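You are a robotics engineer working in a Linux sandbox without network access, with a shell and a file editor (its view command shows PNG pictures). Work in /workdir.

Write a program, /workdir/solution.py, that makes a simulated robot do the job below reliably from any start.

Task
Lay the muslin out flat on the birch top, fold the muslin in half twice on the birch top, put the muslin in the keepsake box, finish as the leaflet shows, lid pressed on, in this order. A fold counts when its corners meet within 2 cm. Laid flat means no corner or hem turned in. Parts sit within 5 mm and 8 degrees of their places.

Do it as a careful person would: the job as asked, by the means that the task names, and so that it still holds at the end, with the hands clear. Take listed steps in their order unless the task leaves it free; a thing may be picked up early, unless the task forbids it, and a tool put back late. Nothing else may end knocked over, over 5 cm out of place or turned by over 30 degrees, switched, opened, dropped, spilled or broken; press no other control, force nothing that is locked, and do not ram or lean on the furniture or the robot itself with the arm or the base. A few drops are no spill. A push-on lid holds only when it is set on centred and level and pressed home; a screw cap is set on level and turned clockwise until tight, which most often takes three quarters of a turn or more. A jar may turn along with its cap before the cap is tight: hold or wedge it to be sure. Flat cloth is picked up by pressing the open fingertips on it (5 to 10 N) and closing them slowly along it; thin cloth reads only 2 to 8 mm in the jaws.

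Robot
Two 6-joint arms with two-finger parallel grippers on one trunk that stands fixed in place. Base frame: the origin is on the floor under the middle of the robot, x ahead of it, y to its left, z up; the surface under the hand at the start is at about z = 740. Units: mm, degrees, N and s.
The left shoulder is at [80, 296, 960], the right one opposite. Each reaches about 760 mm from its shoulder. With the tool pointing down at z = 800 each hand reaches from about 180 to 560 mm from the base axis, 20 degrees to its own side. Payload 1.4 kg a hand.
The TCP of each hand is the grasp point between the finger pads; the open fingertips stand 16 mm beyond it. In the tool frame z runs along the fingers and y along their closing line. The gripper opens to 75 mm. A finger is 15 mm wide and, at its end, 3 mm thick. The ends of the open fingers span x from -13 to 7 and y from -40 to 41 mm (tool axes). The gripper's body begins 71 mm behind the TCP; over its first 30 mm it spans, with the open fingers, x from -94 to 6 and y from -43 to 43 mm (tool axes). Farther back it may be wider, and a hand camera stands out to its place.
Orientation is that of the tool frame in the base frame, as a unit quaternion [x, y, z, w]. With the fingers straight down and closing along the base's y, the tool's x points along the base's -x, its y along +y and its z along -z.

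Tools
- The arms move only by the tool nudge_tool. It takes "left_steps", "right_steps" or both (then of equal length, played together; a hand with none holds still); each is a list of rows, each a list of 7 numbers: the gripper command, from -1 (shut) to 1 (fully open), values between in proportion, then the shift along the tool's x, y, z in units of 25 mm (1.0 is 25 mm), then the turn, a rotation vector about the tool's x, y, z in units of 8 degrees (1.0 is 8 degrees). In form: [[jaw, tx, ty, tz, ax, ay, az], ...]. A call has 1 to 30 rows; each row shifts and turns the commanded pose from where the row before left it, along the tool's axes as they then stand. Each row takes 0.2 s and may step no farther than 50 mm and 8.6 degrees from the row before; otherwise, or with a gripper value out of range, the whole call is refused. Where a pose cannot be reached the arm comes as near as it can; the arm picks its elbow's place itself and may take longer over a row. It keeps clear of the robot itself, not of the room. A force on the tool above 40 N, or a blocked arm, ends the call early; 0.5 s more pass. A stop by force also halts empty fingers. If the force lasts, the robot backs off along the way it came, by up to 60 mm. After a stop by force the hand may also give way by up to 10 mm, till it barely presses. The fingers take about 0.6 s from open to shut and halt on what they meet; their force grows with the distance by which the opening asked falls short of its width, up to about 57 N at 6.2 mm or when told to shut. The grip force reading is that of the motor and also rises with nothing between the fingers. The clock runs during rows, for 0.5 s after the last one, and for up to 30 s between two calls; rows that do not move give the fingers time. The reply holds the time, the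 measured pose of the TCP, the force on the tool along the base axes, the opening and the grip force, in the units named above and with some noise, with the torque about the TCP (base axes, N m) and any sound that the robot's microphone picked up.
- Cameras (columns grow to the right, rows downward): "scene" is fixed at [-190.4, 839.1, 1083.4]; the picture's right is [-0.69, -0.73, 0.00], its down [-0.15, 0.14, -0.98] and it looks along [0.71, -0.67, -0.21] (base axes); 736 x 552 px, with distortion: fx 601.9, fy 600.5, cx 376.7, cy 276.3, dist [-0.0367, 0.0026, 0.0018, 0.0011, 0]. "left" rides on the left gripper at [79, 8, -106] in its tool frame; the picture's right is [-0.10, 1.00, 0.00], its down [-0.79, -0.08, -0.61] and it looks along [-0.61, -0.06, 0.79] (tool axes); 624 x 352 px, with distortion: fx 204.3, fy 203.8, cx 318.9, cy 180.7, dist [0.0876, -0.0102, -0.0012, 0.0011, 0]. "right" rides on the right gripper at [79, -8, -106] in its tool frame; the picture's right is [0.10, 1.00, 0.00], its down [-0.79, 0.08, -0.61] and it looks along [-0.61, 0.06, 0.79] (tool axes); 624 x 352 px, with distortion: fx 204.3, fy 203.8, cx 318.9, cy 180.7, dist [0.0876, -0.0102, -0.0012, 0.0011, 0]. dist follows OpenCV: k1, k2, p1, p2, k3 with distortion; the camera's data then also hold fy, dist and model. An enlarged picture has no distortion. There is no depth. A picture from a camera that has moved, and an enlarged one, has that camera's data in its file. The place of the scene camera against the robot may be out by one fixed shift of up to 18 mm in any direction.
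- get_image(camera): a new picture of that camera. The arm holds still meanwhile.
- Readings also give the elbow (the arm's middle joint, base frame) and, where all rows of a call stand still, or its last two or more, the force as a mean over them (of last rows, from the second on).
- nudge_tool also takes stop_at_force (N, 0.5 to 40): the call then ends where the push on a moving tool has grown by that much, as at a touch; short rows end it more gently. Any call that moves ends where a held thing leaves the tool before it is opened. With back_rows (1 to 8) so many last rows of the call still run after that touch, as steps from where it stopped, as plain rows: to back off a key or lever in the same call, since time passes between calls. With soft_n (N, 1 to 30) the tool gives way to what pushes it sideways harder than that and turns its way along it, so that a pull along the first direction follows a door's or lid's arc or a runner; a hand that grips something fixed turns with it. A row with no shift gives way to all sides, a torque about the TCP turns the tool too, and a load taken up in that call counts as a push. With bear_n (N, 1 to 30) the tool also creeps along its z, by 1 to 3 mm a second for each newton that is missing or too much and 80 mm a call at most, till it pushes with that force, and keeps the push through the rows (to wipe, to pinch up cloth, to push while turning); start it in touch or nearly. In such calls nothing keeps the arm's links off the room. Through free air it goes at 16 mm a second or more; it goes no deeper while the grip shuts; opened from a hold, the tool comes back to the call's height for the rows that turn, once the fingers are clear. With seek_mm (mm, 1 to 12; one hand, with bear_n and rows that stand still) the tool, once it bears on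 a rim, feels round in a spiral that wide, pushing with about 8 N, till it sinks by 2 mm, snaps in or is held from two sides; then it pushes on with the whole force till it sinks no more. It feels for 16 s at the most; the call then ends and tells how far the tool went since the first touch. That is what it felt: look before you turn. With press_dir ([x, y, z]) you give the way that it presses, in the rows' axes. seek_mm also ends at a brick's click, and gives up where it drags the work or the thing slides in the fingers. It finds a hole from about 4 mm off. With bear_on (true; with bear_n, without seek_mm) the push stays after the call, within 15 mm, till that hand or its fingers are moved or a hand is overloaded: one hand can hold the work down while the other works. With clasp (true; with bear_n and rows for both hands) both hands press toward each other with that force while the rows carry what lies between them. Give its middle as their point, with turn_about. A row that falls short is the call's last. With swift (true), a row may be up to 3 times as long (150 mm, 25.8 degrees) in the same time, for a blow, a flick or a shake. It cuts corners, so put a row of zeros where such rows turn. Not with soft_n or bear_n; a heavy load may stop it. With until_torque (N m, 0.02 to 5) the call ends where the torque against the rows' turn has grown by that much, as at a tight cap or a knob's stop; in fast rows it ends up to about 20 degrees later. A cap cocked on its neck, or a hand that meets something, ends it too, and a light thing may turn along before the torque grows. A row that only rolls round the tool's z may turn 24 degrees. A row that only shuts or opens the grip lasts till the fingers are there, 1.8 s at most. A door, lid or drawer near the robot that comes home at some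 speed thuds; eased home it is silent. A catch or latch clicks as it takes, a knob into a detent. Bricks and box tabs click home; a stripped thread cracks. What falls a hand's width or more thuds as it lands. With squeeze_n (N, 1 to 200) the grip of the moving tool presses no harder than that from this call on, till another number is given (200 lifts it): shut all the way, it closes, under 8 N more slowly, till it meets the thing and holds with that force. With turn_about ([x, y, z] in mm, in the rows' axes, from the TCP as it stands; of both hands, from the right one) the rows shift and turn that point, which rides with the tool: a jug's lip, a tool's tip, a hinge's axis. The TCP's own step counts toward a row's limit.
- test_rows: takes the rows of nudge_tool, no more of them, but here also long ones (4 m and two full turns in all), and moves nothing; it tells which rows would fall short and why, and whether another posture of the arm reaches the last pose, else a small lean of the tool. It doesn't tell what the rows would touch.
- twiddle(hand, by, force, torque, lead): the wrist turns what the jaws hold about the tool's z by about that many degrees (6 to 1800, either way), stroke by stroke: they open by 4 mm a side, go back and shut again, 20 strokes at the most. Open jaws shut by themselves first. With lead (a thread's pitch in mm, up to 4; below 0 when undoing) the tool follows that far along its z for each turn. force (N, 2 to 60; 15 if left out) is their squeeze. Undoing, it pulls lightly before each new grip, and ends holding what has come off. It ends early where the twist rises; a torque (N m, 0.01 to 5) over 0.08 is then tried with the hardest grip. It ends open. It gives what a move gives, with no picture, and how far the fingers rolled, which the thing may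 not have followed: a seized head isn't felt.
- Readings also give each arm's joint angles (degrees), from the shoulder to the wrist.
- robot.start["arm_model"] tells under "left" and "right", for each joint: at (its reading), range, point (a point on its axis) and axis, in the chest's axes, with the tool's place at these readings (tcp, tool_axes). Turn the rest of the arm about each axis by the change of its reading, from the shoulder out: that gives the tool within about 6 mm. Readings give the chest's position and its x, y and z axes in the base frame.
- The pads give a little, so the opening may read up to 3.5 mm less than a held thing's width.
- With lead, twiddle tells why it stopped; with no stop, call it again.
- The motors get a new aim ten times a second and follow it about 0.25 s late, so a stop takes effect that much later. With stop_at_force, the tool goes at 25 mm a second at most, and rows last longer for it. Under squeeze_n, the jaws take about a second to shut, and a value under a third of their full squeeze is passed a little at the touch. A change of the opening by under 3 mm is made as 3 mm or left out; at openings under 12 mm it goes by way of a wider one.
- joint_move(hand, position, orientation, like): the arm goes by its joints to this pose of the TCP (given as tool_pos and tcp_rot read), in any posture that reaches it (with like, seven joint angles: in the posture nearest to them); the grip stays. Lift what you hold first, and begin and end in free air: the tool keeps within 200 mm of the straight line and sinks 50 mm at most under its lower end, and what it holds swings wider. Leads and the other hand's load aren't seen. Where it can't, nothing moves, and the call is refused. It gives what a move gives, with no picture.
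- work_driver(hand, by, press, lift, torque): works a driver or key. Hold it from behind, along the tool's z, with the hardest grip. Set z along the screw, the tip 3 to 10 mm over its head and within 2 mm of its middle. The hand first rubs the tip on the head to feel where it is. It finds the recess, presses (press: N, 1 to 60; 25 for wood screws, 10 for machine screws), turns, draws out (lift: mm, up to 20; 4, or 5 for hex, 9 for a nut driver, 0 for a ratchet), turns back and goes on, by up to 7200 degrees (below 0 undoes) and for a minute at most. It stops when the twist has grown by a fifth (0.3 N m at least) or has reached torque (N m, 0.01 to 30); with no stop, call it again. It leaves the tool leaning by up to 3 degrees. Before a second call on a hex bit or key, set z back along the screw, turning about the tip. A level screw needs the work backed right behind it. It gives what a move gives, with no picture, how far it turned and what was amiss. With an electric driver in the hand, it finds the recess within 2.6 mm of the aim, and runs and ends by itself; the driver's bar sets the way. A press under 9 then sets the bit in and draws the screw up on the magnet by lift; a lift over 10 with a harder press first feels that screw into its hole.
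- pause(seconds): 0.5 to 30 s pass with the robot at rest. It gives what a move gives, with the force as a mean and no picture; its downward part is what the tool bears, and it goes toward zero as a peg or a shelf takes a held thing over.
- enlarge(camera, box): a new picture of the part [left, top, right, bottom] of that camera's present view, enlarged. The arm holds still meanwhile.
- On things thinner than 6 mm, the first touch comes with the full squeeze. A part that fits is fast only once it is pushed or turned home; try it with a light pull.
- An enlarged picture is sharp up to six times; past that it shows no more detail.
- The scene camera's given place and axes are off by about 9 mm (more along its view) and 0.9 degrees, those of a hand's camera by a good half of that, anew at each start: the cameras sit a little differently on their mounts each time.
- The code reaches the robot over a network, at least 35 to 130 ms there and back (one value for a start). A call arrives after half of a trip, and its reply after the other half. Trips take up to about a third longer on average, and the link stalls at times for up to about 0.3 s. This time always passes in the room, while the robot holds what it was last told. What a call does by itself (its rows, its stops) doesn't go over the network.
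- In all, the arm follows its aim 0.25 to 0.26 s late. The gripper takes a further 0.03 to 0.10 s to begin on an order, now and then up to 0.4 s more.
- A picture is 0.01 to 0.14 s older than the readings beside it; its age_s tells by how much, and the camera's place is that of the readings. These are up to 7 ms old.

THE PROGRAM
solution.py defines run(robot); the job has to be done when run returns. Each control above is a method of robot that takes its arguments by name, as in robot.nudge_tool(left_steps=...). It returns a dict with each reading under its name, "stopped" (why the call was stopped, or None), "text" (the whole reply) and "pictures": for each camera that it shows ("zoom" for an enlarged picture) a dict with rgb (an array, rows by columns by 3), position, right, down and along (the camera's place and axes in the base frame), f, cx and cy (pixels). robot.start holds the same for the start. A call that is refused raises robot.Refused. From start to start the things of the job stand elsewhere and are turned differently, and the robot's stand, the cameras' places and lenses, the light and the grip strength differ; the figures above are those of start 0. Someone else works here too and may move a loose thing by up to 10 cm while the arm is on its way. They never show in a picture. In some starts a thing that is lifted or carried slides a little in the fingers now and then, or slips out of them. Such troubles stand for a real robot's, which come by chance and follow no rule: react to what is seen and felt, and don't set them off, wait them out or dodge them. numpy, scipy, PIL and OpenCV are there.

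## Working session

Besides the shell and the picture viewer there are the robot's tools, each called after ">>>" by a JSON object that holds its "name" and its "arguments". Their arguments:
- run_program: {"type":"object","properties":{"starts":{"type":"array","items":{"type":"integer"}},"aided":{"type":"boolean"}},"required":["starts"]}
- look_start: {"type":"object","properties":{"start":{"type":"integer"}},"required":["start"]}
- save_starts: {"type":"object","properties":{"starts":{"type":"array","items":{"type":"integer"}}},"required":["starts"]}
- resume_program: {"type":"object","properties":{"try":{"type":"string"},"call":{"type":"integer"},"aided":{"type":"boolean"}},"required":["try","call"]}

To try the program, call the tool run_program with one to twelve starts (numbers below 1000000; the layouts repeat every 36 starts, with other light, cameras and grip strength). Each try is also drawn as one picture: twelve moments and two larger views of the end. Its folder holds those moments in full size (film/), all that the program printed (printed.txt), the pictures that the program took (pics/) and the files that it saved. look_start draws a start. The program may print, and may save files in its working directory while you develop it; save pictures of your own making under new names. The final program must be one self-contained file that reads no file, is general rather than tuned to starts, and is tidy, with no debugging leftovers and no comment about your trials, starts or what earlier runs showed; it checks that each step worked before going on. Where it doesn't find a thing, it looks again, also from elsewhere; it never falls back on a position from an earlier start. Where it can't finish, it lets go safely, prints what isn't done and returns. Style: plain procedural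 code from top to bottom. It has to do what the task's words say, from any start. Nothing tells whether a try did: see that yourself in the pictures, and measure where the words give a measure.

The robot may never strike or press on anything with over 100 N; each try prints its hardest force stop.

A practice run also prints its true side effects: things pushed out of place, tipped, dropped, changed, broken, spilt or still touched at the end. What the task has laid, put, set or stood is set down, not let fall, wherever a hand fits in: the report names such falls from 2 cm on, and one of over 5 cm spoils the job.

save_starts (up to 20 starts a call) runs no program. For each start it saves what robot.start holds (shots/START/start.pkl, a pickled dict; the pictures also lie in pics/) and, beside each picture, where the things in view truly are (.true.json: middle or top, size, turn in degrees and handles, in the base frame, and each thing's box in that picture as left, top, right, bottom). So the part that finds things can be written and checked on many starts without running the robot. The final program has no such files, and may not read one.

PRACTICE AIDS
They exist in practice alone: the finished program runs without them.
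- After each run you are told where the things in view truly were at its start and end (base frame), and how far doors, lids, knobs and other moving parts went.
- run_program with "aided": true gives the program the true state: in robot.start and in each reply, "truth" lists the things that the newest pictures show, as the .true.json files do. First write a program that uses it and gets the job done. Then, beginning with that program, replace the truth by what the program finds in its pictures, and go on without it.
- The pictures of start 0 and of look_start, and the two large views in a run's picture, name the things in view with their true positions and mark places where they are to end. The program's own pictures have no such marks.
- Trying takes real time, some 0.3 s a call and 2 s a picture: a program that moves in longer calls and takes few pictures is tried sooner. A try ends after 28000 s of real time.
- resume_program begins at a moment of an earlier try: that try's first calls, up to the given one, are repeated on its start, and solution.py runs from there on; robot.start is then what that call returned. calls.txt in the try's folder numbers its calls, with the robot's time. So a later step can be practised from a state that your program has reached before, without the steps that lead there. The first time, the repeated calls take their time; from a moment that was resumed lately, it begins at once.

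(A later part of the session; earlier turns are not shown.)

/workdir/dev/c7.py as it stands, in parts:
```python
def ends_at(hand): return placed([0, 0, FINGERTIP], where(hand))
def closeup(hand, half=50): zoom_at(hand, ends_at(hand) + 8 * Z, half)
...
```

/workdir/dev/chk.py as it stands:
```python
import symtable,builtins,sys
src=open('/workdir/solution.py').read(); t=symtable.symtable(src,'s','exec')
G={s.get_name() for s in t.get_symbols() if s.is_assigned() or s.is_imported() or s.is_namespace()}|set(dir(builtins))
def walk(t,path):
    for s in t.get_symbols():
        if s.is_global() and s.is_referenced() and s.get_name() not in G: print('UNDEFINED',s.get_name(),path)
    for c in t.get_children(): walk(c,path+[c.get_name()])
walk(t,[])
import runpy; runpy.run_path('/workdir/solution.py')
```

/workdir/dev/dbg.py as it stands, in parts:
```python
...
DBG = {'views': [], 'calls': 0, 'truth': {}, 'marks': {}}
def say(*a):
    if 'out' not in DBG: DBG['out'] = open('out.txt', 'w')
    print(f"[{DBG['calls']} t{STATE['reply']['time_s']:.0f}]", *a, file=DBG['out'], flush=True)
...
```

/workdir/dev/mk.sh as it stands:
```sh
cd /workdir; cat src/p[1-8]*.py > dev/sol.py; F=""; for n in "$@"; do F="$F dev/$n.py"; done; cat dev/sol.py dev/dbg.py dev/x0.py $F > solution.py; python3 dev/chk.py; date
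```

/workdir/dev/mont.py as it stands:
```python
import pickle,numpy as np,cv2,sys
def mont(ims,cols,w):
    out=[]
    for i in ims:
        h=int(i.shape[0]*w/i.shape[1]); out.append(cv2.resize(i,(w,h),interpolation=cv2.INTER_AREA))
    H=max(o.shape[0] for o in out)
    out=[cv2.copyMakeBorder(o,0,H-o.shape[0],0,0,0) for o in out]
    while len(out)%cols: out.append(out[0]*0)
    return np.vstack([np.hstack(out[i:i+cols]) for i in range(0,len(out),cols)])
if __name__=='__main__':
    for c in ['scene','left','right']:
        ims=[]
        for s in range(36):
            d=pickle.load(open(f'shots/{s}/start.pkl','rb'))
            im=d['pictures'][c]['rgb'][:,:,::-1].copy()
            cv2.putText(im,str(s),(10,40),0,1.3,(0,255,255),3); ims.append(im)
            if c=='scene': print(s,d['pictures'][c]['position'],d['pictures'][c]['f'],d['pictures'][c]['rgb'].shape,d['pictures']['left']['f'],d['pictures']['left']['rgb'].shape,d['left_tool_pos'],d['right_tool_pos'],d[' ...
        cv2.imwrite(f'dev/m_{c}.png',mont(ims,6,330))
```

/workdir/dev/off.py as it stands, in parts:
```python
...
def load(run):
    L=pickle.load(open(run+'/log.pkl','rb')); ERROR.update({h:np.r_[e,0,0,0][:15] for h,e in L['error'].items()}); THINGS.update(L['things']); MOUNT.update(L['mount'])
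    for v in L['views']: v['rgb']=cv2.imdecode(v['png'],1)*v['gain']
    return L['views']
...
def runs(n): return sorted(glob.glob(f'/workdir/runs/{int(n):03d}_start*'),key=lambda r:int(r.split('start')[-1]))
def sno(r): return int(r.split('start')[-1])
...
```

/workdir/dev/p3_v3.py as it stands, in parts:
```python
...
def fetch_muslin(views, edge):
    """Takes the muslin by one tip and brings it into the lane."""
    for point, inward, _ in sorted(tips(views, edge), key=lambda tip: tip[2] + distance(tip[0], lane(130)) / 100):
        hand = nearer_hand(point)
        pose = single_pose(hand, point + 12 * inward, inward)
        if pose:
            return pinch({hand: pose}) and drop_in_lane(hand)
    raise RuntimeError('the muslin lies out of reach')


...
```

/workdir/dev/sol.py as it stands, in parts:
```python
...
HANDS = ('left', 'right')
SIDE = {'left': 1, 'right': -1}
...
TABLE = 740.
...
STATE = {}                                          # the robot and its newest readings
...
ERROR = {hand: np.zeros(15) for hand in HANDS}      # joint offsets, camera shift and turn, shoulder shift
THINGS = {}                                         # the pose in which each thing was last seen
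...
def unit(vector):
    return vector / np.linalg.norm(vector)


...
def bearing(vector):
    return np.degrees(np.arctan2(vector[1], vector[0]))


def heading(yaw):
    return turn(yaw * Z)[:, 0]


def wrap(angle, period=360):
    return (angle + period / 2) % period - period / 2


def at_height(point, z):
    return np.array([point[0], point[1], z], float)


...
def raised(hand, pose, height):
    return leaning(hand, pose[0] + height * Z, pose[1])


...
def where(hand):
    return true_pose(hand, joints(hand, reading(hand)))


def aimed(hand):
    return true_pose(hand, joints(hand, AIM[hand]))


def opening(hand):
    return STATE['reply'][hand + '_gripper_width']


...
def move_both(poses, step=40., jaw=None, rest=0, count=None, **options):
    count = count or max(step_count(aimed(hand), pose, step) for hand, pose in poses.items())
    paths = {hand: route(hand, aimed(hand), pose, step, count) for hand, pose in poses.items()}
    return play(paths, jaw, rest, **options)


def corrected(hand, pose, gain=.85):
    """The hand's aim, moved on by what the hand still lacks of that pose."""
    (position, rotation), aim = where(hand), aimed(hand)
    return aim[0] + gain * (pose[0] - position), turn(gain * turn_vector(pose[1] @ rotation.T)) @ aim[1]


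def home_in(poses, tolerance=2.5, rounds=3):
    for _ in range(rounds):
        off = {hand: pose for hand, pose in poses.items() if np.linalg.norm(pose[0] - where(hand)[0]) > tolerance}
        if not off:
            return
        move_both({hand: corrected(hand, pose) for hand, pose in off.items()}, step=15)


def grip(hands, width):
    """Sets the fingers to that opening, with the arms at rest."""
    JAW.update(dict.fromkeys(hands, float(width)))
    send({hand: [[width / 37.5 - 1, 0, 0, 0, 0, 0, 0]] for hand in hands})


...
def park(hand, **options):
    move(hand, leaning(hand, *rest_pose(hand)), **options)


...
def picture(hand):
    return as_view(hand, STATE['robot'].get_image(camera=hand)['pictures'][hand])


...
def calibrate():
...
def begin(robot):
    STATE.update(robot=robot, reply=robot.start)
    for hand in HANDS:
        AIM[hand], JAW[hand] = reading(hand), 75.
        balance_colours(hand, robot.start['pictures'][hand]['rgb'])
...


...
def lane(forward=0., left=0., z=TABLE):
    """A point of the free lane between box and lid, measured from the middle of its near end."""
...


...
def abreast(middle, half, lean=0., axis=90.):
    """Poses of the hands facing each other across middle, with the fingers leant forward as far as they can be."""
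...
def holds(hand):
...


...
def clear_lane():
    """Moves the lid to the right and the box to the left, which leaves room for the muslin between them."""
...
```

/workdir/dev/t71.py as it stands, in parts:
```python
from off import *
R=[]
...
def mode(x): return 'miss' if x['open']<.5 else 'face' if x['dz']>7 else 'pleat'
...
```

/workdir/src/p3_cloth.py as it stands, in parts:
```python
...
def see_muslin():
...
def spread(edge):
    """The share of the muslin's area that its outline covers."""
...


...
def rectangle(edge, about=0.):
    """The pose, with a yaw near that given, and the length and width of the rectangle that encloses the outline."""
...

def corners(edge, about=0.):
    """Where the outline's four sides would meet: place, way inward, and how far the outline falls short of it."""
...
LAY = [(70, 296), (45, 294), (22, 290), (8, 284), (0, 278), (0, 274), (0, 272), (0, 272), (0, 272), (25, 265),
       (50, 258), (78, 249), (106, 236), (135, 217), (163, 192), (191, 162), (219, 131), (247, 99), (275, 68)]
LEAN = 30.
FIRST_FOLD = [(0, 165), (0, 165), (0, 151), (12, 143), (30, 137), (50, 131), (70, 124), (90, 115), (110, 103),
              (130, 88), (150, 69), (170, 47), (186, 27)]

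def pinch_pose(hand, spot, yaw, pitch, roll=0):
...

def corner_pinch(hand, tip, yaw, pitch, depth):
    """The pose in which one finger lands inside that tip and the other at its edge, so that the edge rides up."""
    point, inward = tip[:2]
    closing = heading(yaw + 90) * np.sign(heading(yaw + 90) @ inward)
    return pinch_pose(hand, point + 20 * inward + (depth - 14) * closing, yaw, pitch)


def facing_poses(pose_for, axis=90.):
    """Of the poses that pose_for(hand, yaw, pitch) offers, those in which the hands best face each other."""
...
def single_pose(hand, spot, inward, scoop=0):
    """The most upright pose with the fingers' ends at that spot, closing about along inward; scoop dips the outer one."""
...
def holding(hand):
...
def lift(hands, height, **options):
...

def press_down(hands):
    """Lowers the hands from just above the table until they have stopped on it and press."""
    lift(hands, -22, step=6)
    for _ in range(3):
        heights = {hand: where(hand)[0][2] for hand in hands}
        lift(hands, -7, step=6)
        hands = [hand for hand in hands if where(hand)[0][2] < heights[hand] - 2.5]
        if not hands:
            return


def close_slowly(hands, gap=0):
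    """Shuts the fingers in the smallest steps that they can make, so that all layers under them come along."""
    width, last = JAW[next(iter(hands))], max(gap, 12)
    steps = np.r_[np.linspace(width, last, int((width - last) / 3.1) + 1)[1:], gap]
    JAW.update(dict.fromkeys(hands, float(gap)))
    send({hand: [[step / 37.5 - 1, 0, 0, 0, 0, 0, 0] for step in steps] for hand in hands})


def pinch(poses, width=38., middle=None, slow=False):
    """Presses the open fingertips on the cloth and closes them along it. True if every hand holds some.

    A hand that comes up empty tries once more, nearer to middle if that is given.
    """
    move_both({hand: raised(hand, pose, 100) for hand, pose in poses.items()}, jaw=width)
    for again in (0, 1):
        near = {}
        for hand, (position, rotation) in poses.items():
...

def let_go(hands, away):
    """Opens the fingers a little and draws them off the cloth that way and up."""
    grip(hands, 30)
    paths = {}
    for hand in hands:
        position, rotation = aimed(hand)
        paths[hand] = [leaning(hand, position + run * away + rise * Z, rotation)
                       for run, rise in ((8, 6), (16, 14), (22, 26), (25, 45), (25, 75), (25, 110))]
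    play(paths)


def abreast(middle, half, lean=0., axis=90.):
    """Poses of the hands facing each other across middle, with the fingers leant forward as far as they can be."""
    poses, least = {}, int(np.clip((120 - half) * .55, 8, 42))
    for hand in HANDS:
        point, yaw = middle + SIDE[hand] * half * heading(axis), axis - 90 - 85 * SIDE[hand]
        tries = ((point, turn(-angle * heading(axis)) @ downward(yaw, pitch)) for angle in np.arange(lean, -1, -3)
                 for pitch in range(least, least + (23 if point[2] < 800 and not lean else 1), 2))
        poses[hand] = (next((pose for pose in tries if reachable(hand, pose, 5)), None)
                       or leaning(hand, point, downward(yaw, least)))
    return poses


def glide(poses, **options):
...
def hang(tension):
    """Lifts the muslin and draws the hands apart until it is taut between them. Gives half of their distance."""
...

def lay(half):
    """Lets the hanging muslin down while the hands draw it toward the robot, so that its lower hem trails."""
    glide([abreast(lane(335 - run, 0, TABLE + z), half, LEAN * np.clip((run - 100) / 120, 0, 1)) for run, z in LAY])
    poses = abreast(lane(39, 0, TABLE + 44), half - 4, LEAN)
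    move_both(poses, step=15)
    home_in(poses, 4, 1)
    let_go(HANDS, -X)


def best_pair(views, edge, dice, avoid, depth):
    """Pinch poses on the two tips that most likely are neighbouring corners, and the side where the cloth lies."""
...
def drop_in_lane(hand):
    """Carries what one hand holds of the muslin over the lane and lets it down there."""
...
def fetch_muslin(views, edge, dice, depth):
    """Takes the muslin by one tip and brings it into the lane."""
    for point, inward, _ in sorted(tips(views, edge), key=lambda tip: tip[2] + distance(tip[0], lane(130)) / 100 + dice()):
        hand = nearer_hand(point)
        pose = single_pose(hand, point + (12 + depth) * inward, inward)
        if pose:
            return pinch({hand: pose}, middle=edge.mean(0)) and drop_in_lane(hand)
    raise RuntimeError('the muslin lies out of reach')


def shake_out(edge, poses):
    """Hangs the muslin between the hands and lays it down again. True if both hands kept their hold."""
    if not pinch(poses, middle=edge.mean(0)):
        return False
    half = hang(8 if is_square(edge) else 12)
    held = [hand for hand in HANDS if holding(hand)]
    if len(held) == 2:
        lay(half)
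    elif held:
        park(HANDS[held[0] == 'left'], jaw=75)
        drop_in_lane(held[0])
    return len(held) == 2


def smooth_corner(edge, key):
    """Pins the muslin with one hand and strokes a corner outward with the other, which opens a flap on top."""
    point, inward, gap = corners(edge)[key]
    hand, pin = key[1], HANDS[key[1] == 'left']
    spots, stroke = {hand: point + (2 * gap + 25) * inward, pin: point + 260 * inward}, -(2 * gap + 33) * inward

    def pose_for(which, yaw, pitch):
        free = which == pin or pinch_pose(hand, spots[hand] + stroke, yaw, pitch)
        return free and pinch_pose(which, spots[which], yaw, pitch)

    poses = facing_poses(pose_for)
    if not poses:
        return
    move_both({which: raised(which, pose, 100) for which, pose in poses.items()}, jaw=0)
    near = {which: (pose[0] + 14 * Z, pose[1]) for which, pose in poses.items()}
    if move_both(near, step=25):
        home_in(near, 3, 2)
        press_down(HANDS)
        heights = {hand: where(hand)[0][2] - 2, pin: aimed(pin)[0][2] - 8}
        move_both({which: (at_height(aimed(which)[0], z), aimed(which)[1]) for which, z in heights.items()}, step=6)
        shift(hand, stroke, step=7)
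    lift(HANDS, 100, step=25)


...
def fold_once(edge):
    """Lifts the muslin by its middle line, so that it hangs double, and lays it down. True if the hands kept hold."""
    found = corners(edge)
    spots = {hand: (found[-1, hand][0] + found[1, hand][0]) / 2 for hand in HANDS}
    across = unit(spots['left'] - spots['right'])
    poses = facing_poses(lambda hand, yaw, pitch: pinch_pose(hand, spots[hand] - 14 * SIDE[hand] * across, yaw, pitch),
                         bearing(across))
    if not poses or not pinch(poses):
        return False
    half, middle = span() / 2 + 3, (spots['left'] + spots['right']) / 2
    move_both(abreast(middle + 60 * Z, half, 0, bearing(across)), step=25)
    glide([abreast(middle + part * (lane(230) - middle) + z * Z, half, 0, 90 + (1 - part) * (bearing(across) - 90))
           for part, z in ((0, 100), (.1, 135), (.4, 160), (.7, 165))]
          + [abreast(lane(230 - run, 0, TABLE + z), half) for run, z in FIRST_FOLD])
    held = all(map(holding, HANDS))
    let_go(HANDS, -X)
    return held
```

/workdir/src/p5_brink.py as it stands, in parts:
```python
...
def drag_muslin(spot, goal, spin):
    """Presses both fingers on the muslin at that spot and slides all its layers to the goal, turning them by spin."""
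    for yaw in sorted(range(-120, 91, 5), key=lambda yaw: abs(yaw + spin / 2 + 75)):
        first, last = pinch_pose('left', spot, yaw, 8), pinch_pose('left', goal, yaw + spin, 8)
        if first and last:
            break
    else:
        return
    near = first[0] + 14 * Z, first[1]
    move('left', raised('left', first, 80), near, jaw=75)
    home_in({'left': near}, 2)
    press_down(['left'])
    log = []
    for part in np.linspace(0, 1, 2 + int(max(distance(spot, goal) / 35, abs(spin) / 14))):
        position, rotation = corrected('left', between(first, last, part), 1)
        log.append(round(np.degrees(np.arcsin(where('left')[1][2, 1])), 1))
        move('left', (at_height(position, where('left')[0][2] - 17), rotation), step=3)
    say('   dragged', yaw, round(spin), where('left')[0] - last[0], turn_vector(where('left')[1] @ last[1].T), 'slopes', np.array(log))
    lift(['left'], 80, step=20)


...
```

```bash
cd /workdir/dev; cat > t73.py <<'E'
from t71 import *
F=[x for x in R if x['cz']>=4]
for x in sorted(F,key=lambda x:(x['s'],x['ac'])):
    print('s %.0f'%x['s'],mode(x).ljust(5),x['hand'][0],'c',x['corner'],'w %d'%x['w'],'sl' if x['slow'] else 'fa','h' if x['hard'] else ' ','ac %2.0f side %2.0f cz %2.0f in %3.0f | dz %3.0f din %3.0f'%(x['ac'],x['side'],x['cz'],x['inset'],x['dz'],x['din']),'again' if x['again'] else '')
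print(np.percentile([x['first']-x['s'] for x in R],[2,10,50,90,98]),np.percentile([x['slope']-x['s'] for x in R],[2,10,50,90,98]),np.percentile([x['slope2']-x['s'] for x in R],[2,10,50,90,98]))
print(np.percentile([x['at']-x['a'] for x in R],[2,10,50,90,98]), np.percentile([x['z'] for x in R],[2,10,50,90,98]))
E
python3 t73.py 122
```

```text
s 0 face  l c 1 w 38 sl h ac  8 side  8 cz 16 in  13 | dz  15 din  -0 
s 0 face  r c 3 w 46 sl h ac 11 side 12 cz 11 in   2 | dz  11 din   5 
s 0 face  l c 0 w 46 sl   ac 13 side 16 cz  6 in   1 | dz  12 din   0 
s 0 face  r c 2 w 46 sl h ac 14 side 18 cz 13 in   7 | dz  13 din   0 
s 0 face  r c 2 w 38 fa   ac 15 side 19 cz 10 in   5 | dz  12 din   1 
s 0 face  l c 3 w 38 sl h ac 16 side 17 cz  6 in  -2 | dz  10 din  -2 
s 0 pleat l c 0 w 38 fa   ac 17 side 22 cz  9 in  -0 | dz  -2 din   7 
s 0 pleat r c 1 w 30 sl h ac 18 side 17 cz  9 in  -2 | dz   6 din   1 again
s 0 face  l c 0 w 38 sl   ac 22 side 17 cz  5 in   1 | dz  10 din   1 
s 0 face  r c 1 w 38 fa   ac 22 side 18 cz 14 in   1 | dz  13 din  -1 
s 0 miss  l c 0 w 46 fa h ac 22 side 20 cz  8 in   0 | dz  12 din  -1 
s 0 face  l c 3 w 30 fa h ac 23 side 16 cz 12 in  -0 | dz  11 din  -2 again
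s 0 pleat l c 0 w 30 sl   ac 24 side 25 cz  6 in  -7 | dz   2 din   5 again
s 0 face  r c 2 w 46 sl h ac 25 side 20 cz  5 in  -3 | dz  13 din  -2 
s 0 face  r c 2 w 38 sl h ac 25 side 20 cz 13 in -13 | dz  14 din  -1 again
s 0 pleat r c 1 w 38 fa h ac 28 side 16 cz  4 in  -6 | dz   1 din  -2 
s 0 miss  l c 3 w 30 sl   ac 37 side 22 cz 10 in -12 | dz  -5 din -29 again
s 2 miss  l c 0 w 38 sl h ac  9 side 17 cz  5 in   3 | dz  -0 din -14 
s 2 face  r c 2 w 46 sl   ac 10 side 23 cz  5 in  16 | dz   9 din  -0 
s 2 miss  r c 1 w 38 sl h ac 11 side 10 cz  9 in   3 | dz   5 din   3 
s 2 pleat r c 2 w 38 sl h ac 14 side 18 cz 10 in   3 | dz  -3 din   1 
s 2 face  l c 2 w 30 fa   ac 15 side 20 cz  6 in  -1 | dz  13 din  -1 
s 2 face  l c 0 w 46 sl h ac 15 side 18 cz  7 in   0 | dz  11 din   2 again
s 2 face  l c 3 w 38 fa h ac 18 side 17 cz 13 in   4 | dz  15 din  -2 again
s 2 face  l c 2 w 38 sl h ac 20 side 13 cz 11 in  -6 | dz  14 din  -3 
s 2 face  r c 0 w 46 sl   ac 20 side 20 cz 13 in  -0 | dz  19 din  -4 again
s 2 pleat l c 3 w 38 fa h ac 21 side  9 cz 12 in   1 | dz   3 din  -2 
s 2 pleat r c 1 w 46 fa h ac 21 side 24 cz  5 in  -4 | dz  -9 din  -7 again
s 2 face  l c 0 w 38 sl h ac 22 side 21 cz  6 in  -4 | dz   8 din   2 again
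s 2 face  r c 2 w 30 sl h ac 22 side 19 cz 11 in  -4 | dz  12 din  -1 
s 2 face  l c 0 w 38 sl   ac 24 side 21 cz 11 in   4 | dz  13 din  -2 
s 2 face  l c 0 w 38 fa h ac 25 side 17 cz  8 in   2 | dz  11 din  -0 
s 2 face  l c 3 w 30 fa h ac 25 side 14 cz  5 in  -5 | dz  12 din  -2 again
s 2 pleat l c 0 w 46 fa h ac 30 side 22 cz  9 in -18 | dz   4 din  -1 again
s 2 pleat r c 0 w 46 sl h ac 30 side 19 cz  8 in  -3 | dz   3 din  -2 
s 2 face  l c 0 w 46 sl h ac 30 side 20 cz  6 in  -0 | dz   9 din  -3 
s 2 face  l c 2 w 30 fa h ac 34 side 20 cz  5 in -11 | dz  13 din  -7 
s 4 face  r c 2 w 38 fa   ac -2 side 24 cz 10 in   0 | dz  33 din  -9 
s 4 miss  l c 3 w 46 sl h ac  4 side 19 cz 13 in   7 | dz  -0 din   2 
s 4 miss  l c 3 w 38 sl h ac 11 side 18 cz  5 in   0 | dz   2 din  -6 
s 4 miss  l c 1 w 46 sl h ac 14 side 18 cz  8 in  -0 | dz   1 din  -6 
s 4 miss  r c 2 w 46 fa h ac 15 side 21 cz  4 in  -2 | dz -11 din -15 again
s 4 face  r c 2 w 30 fa   ac 15 side 22 cz  4 in  -0 | dz  10 din   3 again
s 4 miss  l c 3 w 30 sl h ac 15 side 15 cz 13 in  -1 | dz  -3 din   1 
s 4 miss  r c 2 w 30 fa   ac 16 side 22 cz  8 in  -3 | dz  -2 din  -1 
s 4 miss  r c 2 w 38 fa   ac 17 side 15 cz  5 in  -1 | dz   4 din   1 
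s 4 miss  r c 2 w 38 fa h ac 18 side 22 cz  5 in  -0 | dz  -1 din   1 
s 4 pleat l c 3 w 46 sl   ac 18 side 10 cz 13 in  -0 | dz  -1 din   1 
s 4 face  l c 0 w 30 fa   ac 19 side 20 cz 11 in  -0 | dz  10 din   4 
s 4 face  r c 1 w 30 sl   ac 20 side 23 cz  4 in  -3 | dz  19 din   1 again
s 4 face  r c 1 w 30 fa   ac 20 side  6 cz 11 in   3 | dz   9 din   0 
s 4 miss  r c 2 w 46 fa h ac 21 side 21 cz  5 in  -0 | dz  -4 din  -2 
s 4 pleat l c 3 w 30 sl   ac 21 side 21 cz 11 in -13 | dz   6 din   6 again
s 4 pleat l c 3 w 30 sl h ac 23 side 16 cz  7 in -18 | dz  -2 din -16 again
s 4 face  l c 0 w 30 fa   ac 24 side 18 cz  7 in   2 | dz  12 din  -1 
s 4 face  l c 2 w 30 fa   ac 24 side  9 cz 13 in  -2 | dz  16 din  -3 
s 4 pleat l c 3 w 46 sl h ac 26 side 14 cz  6 in   0 | dz   0 din  -0 
s 4 miss  l c 3 w 30 sl h ac 26 side 19 cz 10 in  -1 | dz   8 din -22 again
s 4 pleat r c 1 w 30 sl h ac 26 side 15 cz 11 in   2 | dz   1 din   1 
s 4 face  l c 3 w 38 fa   ac 27 side 16 cz 14 in   1 | dz  16 din  -4 
s 4 miss  l c 2 w 38 fa   ac 28 side 14 cz 11 in  -5 | dz   8 din -15 
s 4 face  r c 2 w 30 fa h ac 28 side 20 cz  9 in  -4 | dz  12 din  -2 again
s 4 miss  l c 3 w 30 sl   ac 30 side 11 cz 10 in -17 | dz  -3 din -19 again
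s 4 face  r c 2 w 38 sl   ac 30 side 15 cz  7 in -13 | dz  12 din   2 again
s 4 face  r c 1 w 46 sl h ac 39 side 15 cz  5 in  -2 | dz  14 din   2 
s 6 pleat l c 0 w 46 sl h ac -32 side 44 cz  4 in  44 | dz -11 din  52 again
s 6 miss  l c 3 w 38 fa   ac  9 side 10 cz 11 in   9 | dz   6 din   4 
s 6 miss  r c 0 w 46 fa h ac 12 side 18 cz  7 in  -0 | dz   8 din   9 
s 6 face  l c 1 w 30 sl h ac 13 side 20 cz  8 in   0 | dz  12 din   5 again
s 6 miss  l c 3 w 30 fa   ac 16 side 16 cz  5 in   1 | dz  10 din  -2 
s 6 face  l c 3 w 30 fa   ac 17 side 19 cz 12 in   2 | dz  11 din  -3 again
s 6 face  r c 2 w 30 fa   ac 17 side 20 cz  8 in  -0 | dz  12 din   4 again
s 6 miss  r c 1 w 38 fa   ac 18 side 20 cz  5 in  -1 | dz  -0 din   1 
s 6 pleat l c 3 w 30 sl   ac 19 side 11 cz 10 in   2 | dz   5 din   4 
s 6 miss  r c 2 w 46 fa   ac 19 side 18 cz  9 in   2 | dz   0 din  -1 
s 6 miss  r c 2 w 30 sl h ac 19 side 17 cz  5 in   2 | dz  -1 din   0 
s 6 face  r c 2 w 38 sl h ac 19 side 14 cz 13 in   6 | dz  11 din  -2 
s 6 pleat l c 3 w 46 fa h ac 20 side  5 cz  5 in   3 | dz  -1 din   1 
s 6 face  r c 1 w 38 sl   ac 20 side  5 cz 24 in   9 | dz  25 din  -1 
s 6 miss  r c 2 w 38 sl h ac 21 side 19 cz  9 in   2 | dz   0 din   1 
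s 6 pleat l c 0 w 38 sl   ac 23 side 13 cz  8 in   5 | dz  -1 din  -2 
s 6 miss  r c 2 w 46 fa h ac 26 side 18 cz  5 in  -1 | dz  -2 din   2 
s 6 face  l c 3 w 38 sl h ac 27 side 24 cz  4 in  -0 | dz  15 din  -5 
s 6 pleat r c 2 w 46 fa   ac 30 side 16 cz  4 in -12 | dz  -0 din  -2 again
s 6 miss  l c 3 w 38 fa h ac 30 side  8 cz 13 in  -3 | dz  10 din  -1 
s 6 face  l c 2 w 38 sl   ac 36 side 23 cz  7 in  -8 | dz  11 din   4 again
[-2.5 -2.1 -0.8 -0.2  0.2] [-0.5 -0.3 -0.1  0.2  0.4] [-1.9 -1.2 -0.1  0.5  0.7]
[-11.6  -8.7  -3.6  -1.2   0.5] [-3.  -1.7  0.   2.4  4. ]
```

```bash
cd /workdir/dev; python3 vl3.py 122 2:0:4,3:0:4,6:0:4,7:0:4,10:0:4,11:0:4,12:0:4,13:0:4,14:0:4,16:0:4,18:0:4,19:0:4 8
```

```text
(no output)
```

View /workdir/dev/a.png

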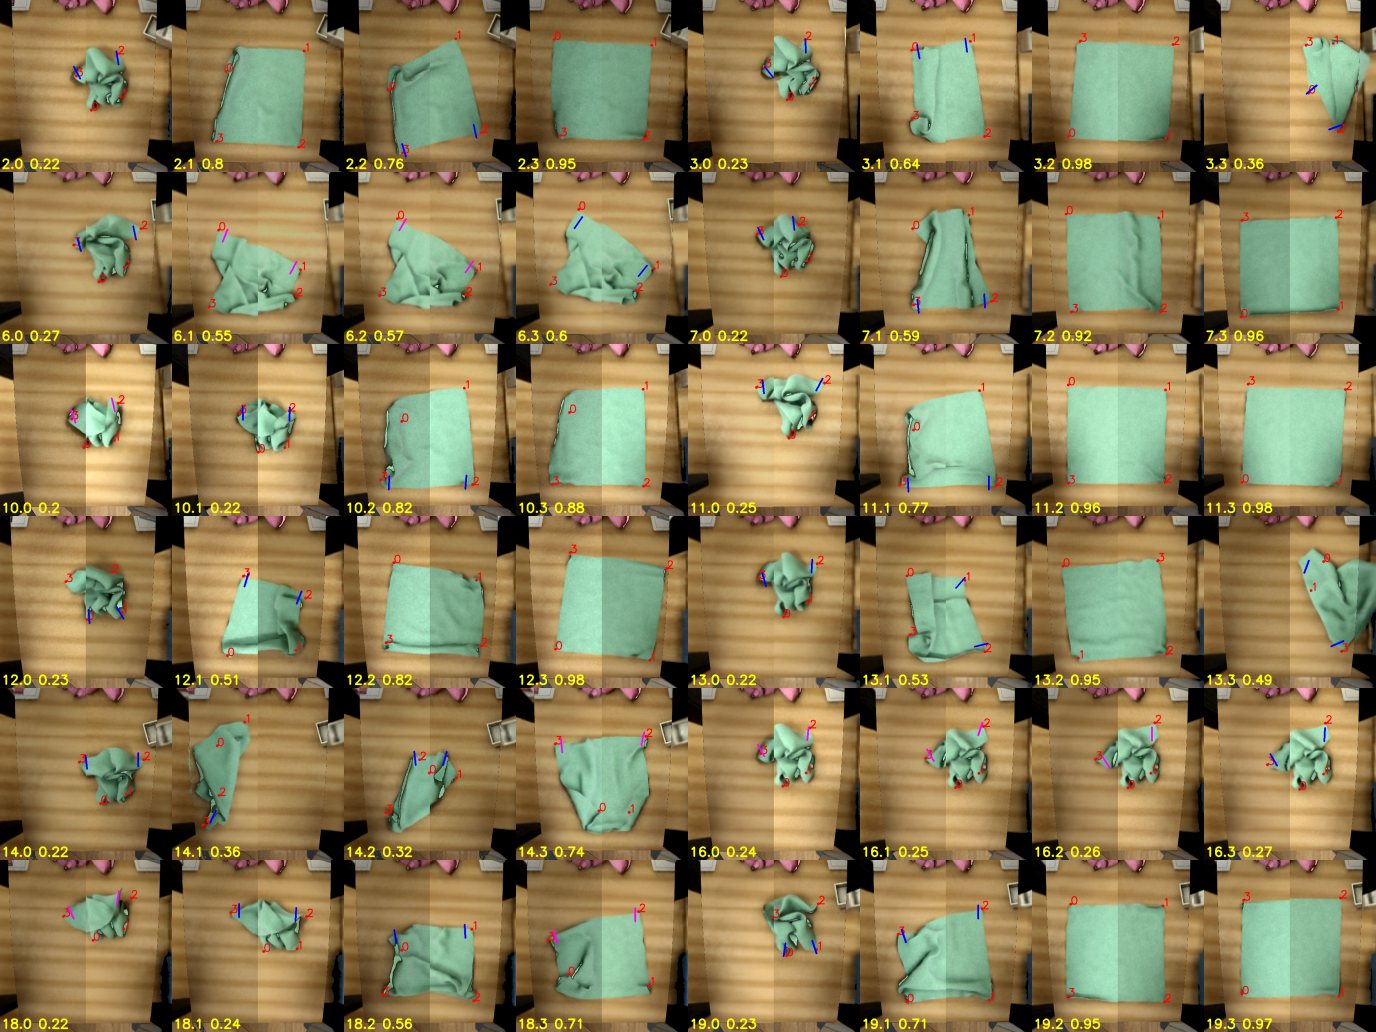

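```bash
cd /workdir
cd dev; cat > t70.py <<'E'
from off import *
for r in runs(121)[::2]+runs(121)[-2:-1]:
    L=pickle.load(open(r+'/log.pkl','rb')); ERROR.update(L['error']); STATE.update(L['state']); THINGS.update(L['things'])
    out=[]
    for fwd,z in ((215,292),(280,292),(335,280),(250,330),(60,68),(39,44)):
        P=abreast(lane(fwd,0,740+z),118,87)
        out.append([round(float(np.degrees(np.arcsin(P[h][1][0,2])))) for h in HANDS])
    print(sno(r),STATE['lane'],out)
E
python3 t70.py
```

```text
0 [269.6  91.  740. ] [[82, 82], [82, 82], [82, 82], [82, 82], [48, 76], [42, 76]]
2 [269.8  97.2 740. ] [[82, 82], [82, 82], [82, 82], [82, 82], [48, 76], [39, 76]]
5 [271.6  -9.7 740. ] [[82, 82], [82, 82], [82, 82], [82, 82], [68, 68], [68, 65]]
8 [269.4  91.7 740. ] [[82, 82], [82, 82], [82, 82], [82, 82], [48, 76], [42, 76]]
15 [255.   92.3 740. ] [[82, 82], [82, 82], [82, 82], [82, 82], [42, 76], [33, 76]]
33 [255.  111.1 740. ] [[82, 82], [82, 82], [82, 82], [82, 82], [42, 79], [33, 79]]
33 [255.  111.1 740. ] [[82, 82], [82, 82], [82, 82], [82, 82], [42, 79], [33, 79]]
```

```bash
cd /workdir; cp src/p3_cloth.py dev/p3_v10.py; cp src/p5_brink.py dev/p5_v1.py; python3 - <<'E'
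import re
s=open('src/p3_cloth.py').read()
a=s.index('def press_down(hands):'); b=s.index('def close_slowly')
s=s[:a]+'''def press_down(poses):
    """Lowers the hands onto the table at these poses, and keeps them true to them until they press on it."""
    heights = []
    while len(heights) < 4 or len(heights) < 11 and np.any(np.subtract(heights[-4], heights[-1]) > 2):
        aims = {}
        for hand, pose in poses.items():
            position, rotation = corrected(hand, pose)
            aims[hand] = at_height(position, max(aimed(hand)[0][2] - 9, where(hand)[0][2] - 16)), rotation
        move_both(aims, step=6)
        heights.append([where(hand)[0][2] for hand in poses])


'''+s[b:]
a=s.index('def pinch(poses'); b=s.index('def let_go')
s=s[:a]+'''def pinch(poses, width=38.):
    """Presses the open fingertips on the cloth and closes them along it. True if every hand holds some."""
    near = {hand: (position + 14 * Z, rotation) for hand, (position, rotation) in poses.items()}
    move_both({hand: raised(hand, pose, 100) for hand, pose in poses.items()}, jaw=width)
    if move_both(near, step=25):
        home_in(near, 2, 2)
        aims = {hand: aimed(hand) for hand in poses}
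        press_down(poses)
        close_slowly(poses)
        move_both(aims, step=12)
    if all(map(holding, poses)):
        return True
    grip(poses, 45)
    lift(poses, 110, step=30)
    return False


'''+s[b:]
s=s.replace('''def corner_pinch(hand, tip, yaw, pitch, depth):
    """The pose in which one finger lands inside that tip and the other at its edge, so that the edge rides up."""
    point, inward = tip[:2]
    closing = heading(yaw + 90) * np.sign(heading(yaw + 90) @ inward)
    return pinch_pose(hand, point + 20 * inward + (depth - 14) * closing, yaw, pitch)''','''def corner_pinch(hand, tip, yaw, pitch, depth):
    """The pose in which one finger lands inside that tip and the other, a little lower, beyond its edge."""
    point, inward = tip[:2]
    side = np.sign(heading(yaw + 90) @ inward)
    return pinch_pose(hand, point + 20 * inward + (depth - 14) * side * heading(yaw + 90), yaw, pitch, SCOOP * side)''')
s=s.replace("LEAN = 30.\n","LEAN = 30.\nSCOOP = 1.4\n")
s=s.replace("for angle in np.arange(lean, -1, -3)","for angle in np.linspace(lean, 0, 12)")
s=s.replace("pinch({hand: pose}, middle=edge.mean(0))","pinch({hand: pose})").replace("pinch(poses, middle=edge.mean(0))","pinch(poses)")
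s=s.replace("pose = single_pose(hand, point + (12 + depth) * inward, inward)","pose = single_pose(hand, point + (8 + depth) * inward, inward, SCOOP)")
s=s.replace("        press_down(HANDS)\n","        press_down(poses)\n")
s=s.replace('''def lay(half):
    """Lets the hanging muslin down while the hands draw it toward the robot, so that its lower hem trails."""
    glide([abreast(lane(335 - run, 0, TABLE + z), half, LEAN * np.clip((run - 100) / 120, 0, 1)) for run, z in LAY])
    poses = abreast(lane(39, 0, TABLE + 44), half - 4, LEAN)
''','''def lay(half, lean=LEAN, height=44):
    """Lets the hanging muslin down while the hands draw it toward the robot, so that its lower hem trails."""
    glide([abreast(lane(335 - run, 0, TABLE + z), half, lean * np.clip((run - 100) / 120, 0, 1)) for run, z in LAY])
    poses = abreast(lane(83 - height, 0, TABLE + height), half - 4, lean)
''')
open('src/p3_cloth.py','w').write(s)
s=open('src/p5_brink.py').read()
s=s.replace("press_down(['left'])","press_down({'left': first})")
open('src/p5_brink.py','w').write(s)
E
cat > dev/e65.py <<'E'
RNG = np.random.default_rng()
DBG['extra'] = []
def true_corners(): return np.array(DBG['truth']['muslin']['own_corners'], float)
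def states(edge):
    C = true_corners(); pose, size = rectangle(edge); loc = (C - pose[0]) @ pose[1]; out = {}
    for i, c in enumerate(loc):
        end = 1 if c[0] > 0 else -1
        out[i] = end, HANDS[int(c[1] < 0)], np.round([size[0] / 2 - c[0] if end == 1 else c[0] - (size[0] / 2 - 271), size[1] / 2 - abs(c[1]), c[2]]).astype(int)
    return out
def test_move(edge):
    found, S = corners(edge), states(edge); ids = {(e, h): i for i, (e, h, _) in S.items()}
    if len(ids) < 4: return None
    end = -1 if all(S[ids[-1, h]][2][2] >= 4 for h in HANDS) else 1
    across = unit(found[end, 'left'][0] - found[end, 'right'][0]); inward = end * np.cross(Z, across)
    par, width = {}, 44.
    for h in HANDS:
        point, _, gap = found[end, h]; loc = (edge - point) @ np.array([inward, -SIDE[h] * across]).T
        hem = np.median(np.r_[loc[(abs(loc[:, 1] - 22) < 6) & (loc[:, 0] < 70), 0], 0][:-1]) if np.any((abs(loc[:, 1] - 22) < 6) & (loc[:, 0] < 70)) else 0
        hover = bool(gap > 10 and RNG.random() < .6)
        par[h] = dict(gap=gap, hem=hem, hover=hover, s=10 if hover else 1.4, a=(hem + 28 if hover else max(hem, 0) * .6 + 23), side=float(RNG.choice([9, 14])) + max(gap - 8, 0) * .5)
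    def pose_for(hand, yaw, pitch):
        if abs(wrap(yaw - bearing(inward) - 90, 180)) > 20: return None
        sign = np.sign(heading(yaw + 90) @ inward); p = par[hand]
        return pinch_pose(hand, found[end, hand][0] - p['side'] * SIDE[hand] * across + (p['a'] - width / 2) * sign * heading(yaw + 90), yaw, pitch, p['s'] * sign)
    poses = facing_poses(pose_for, bearing(across))
    if not poses: return None
    near = {hand: (position + 14 * Z, rotation) for hand, (position, rotation) in poses.items()}
    move_both({hand: raised(hand, pose, 70) for hand, pose in poses.items()}, jaw=width, rest=2)
    for h in HANDS: picture(h); par[h]['view0'] = len(DBG['views']) - 1
    if not move_both(near, step=25): lift(HANDS, 110); return {}
    home_in(near, 2, 2); aims = {hand: aimed(hand) for hand in poses}
    press_down(poses)
    for h in HANDS: par[h].update(off=(where(h)[0] - poses[h][0]) @ np.array([inward, across, Z]).T, slope=np.degrees(np.arcsin(where(h)[1][2, 1]) - np.arcsin(poses[h][1][2, 1])))
    close_slowly(poses); move_both(aims, step=12); closeup('right', 45); C = true_corners()
    rec = dict(end=end, before=S, par=par, ids=ids, n=STATE['n'], area0=spread(edge)); DBG['extra'].append(rec)
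    for h in HANDS:
        d = C[ids[end, h]] - ends_at(h); par[h].update(open=opening(h), dz=d[2], din=d @ inward)
        say('   TRIAL', end, h, ids[end, h], S[ids[end, h]][2], {k: round(float(v), 1) if isinstance(v, float) else v for k, v in par[h].items()})
    if not all(map(holding, HANDS)):
        grip(HANDS, 45); lift(HANDS, 110, step=30); return {}
    half = hang(8)
    if end == -1:
        rec.update(iron=float(RNG.choice([45, 65, 85])), lean=float(RNG.choice([30, 45])), height=44)
        move_both(abreast(lane(215, 0, TABLE + 292), half, rec['iron']), rest=2)
        picture('left'); rec['ironed'] = true_corners()
    else:
        rec['lean'], rec['height'] = [(-25, 22), (0, 22), (0, 35)][RNG.integers(3)]
    held = [h for h in HANDS if holding(h)]
    if len(held) < 2:
        rec['lost'] = held
        if held: park(HANDS[held[0] == 'left'], jaw=75); drop_in_lane(held[0])
        return {}
    lay(half, rec['lean'], rec['height'])
    return rec
def main(robot):
    begin(robot); calibrate(); STATE['home'] = THINGS['box']; clear_lane()
    dice, before, stuck, near_cost, last = np.random.default_rng(0), 0, 0, 1.5, None
    while STATE['reply']['time_s'] < 560:
        views, edge = see_muslin()
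        if last: last.update(after=states(edge), area=spread(edge)); say('   AFTER', last['after'])
        stuck, before = stuck + 1 if spread(edge) < before + .04 else 0, spread(edge)
        size = rectangle(edge)[1]
        last = test_move(edge) if spread(edge) > .8 and size.min() > 225 and size.max() < 300 else None
        if last is not None: continue
        depth = 4 + 22 * (stuck > 1 and stuck % 2 == 0 and spread(edge) < .7)
        poses = best_pair(views, edge, lambda: dice.random() * min(stuck, 3), {1: near_cost}, depth)[0]
        if not poses or stuck % 5 == 4 and spread(edge) < .7: fetch_muslin(views, edge, dice.random, depth)
        elif shake_out(edge, poses): near_cost = 2.5
E
bash dev/mk.sh x1 x3 c5 c6 c7 e65
```

```text
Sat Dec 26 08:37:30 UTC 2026
```

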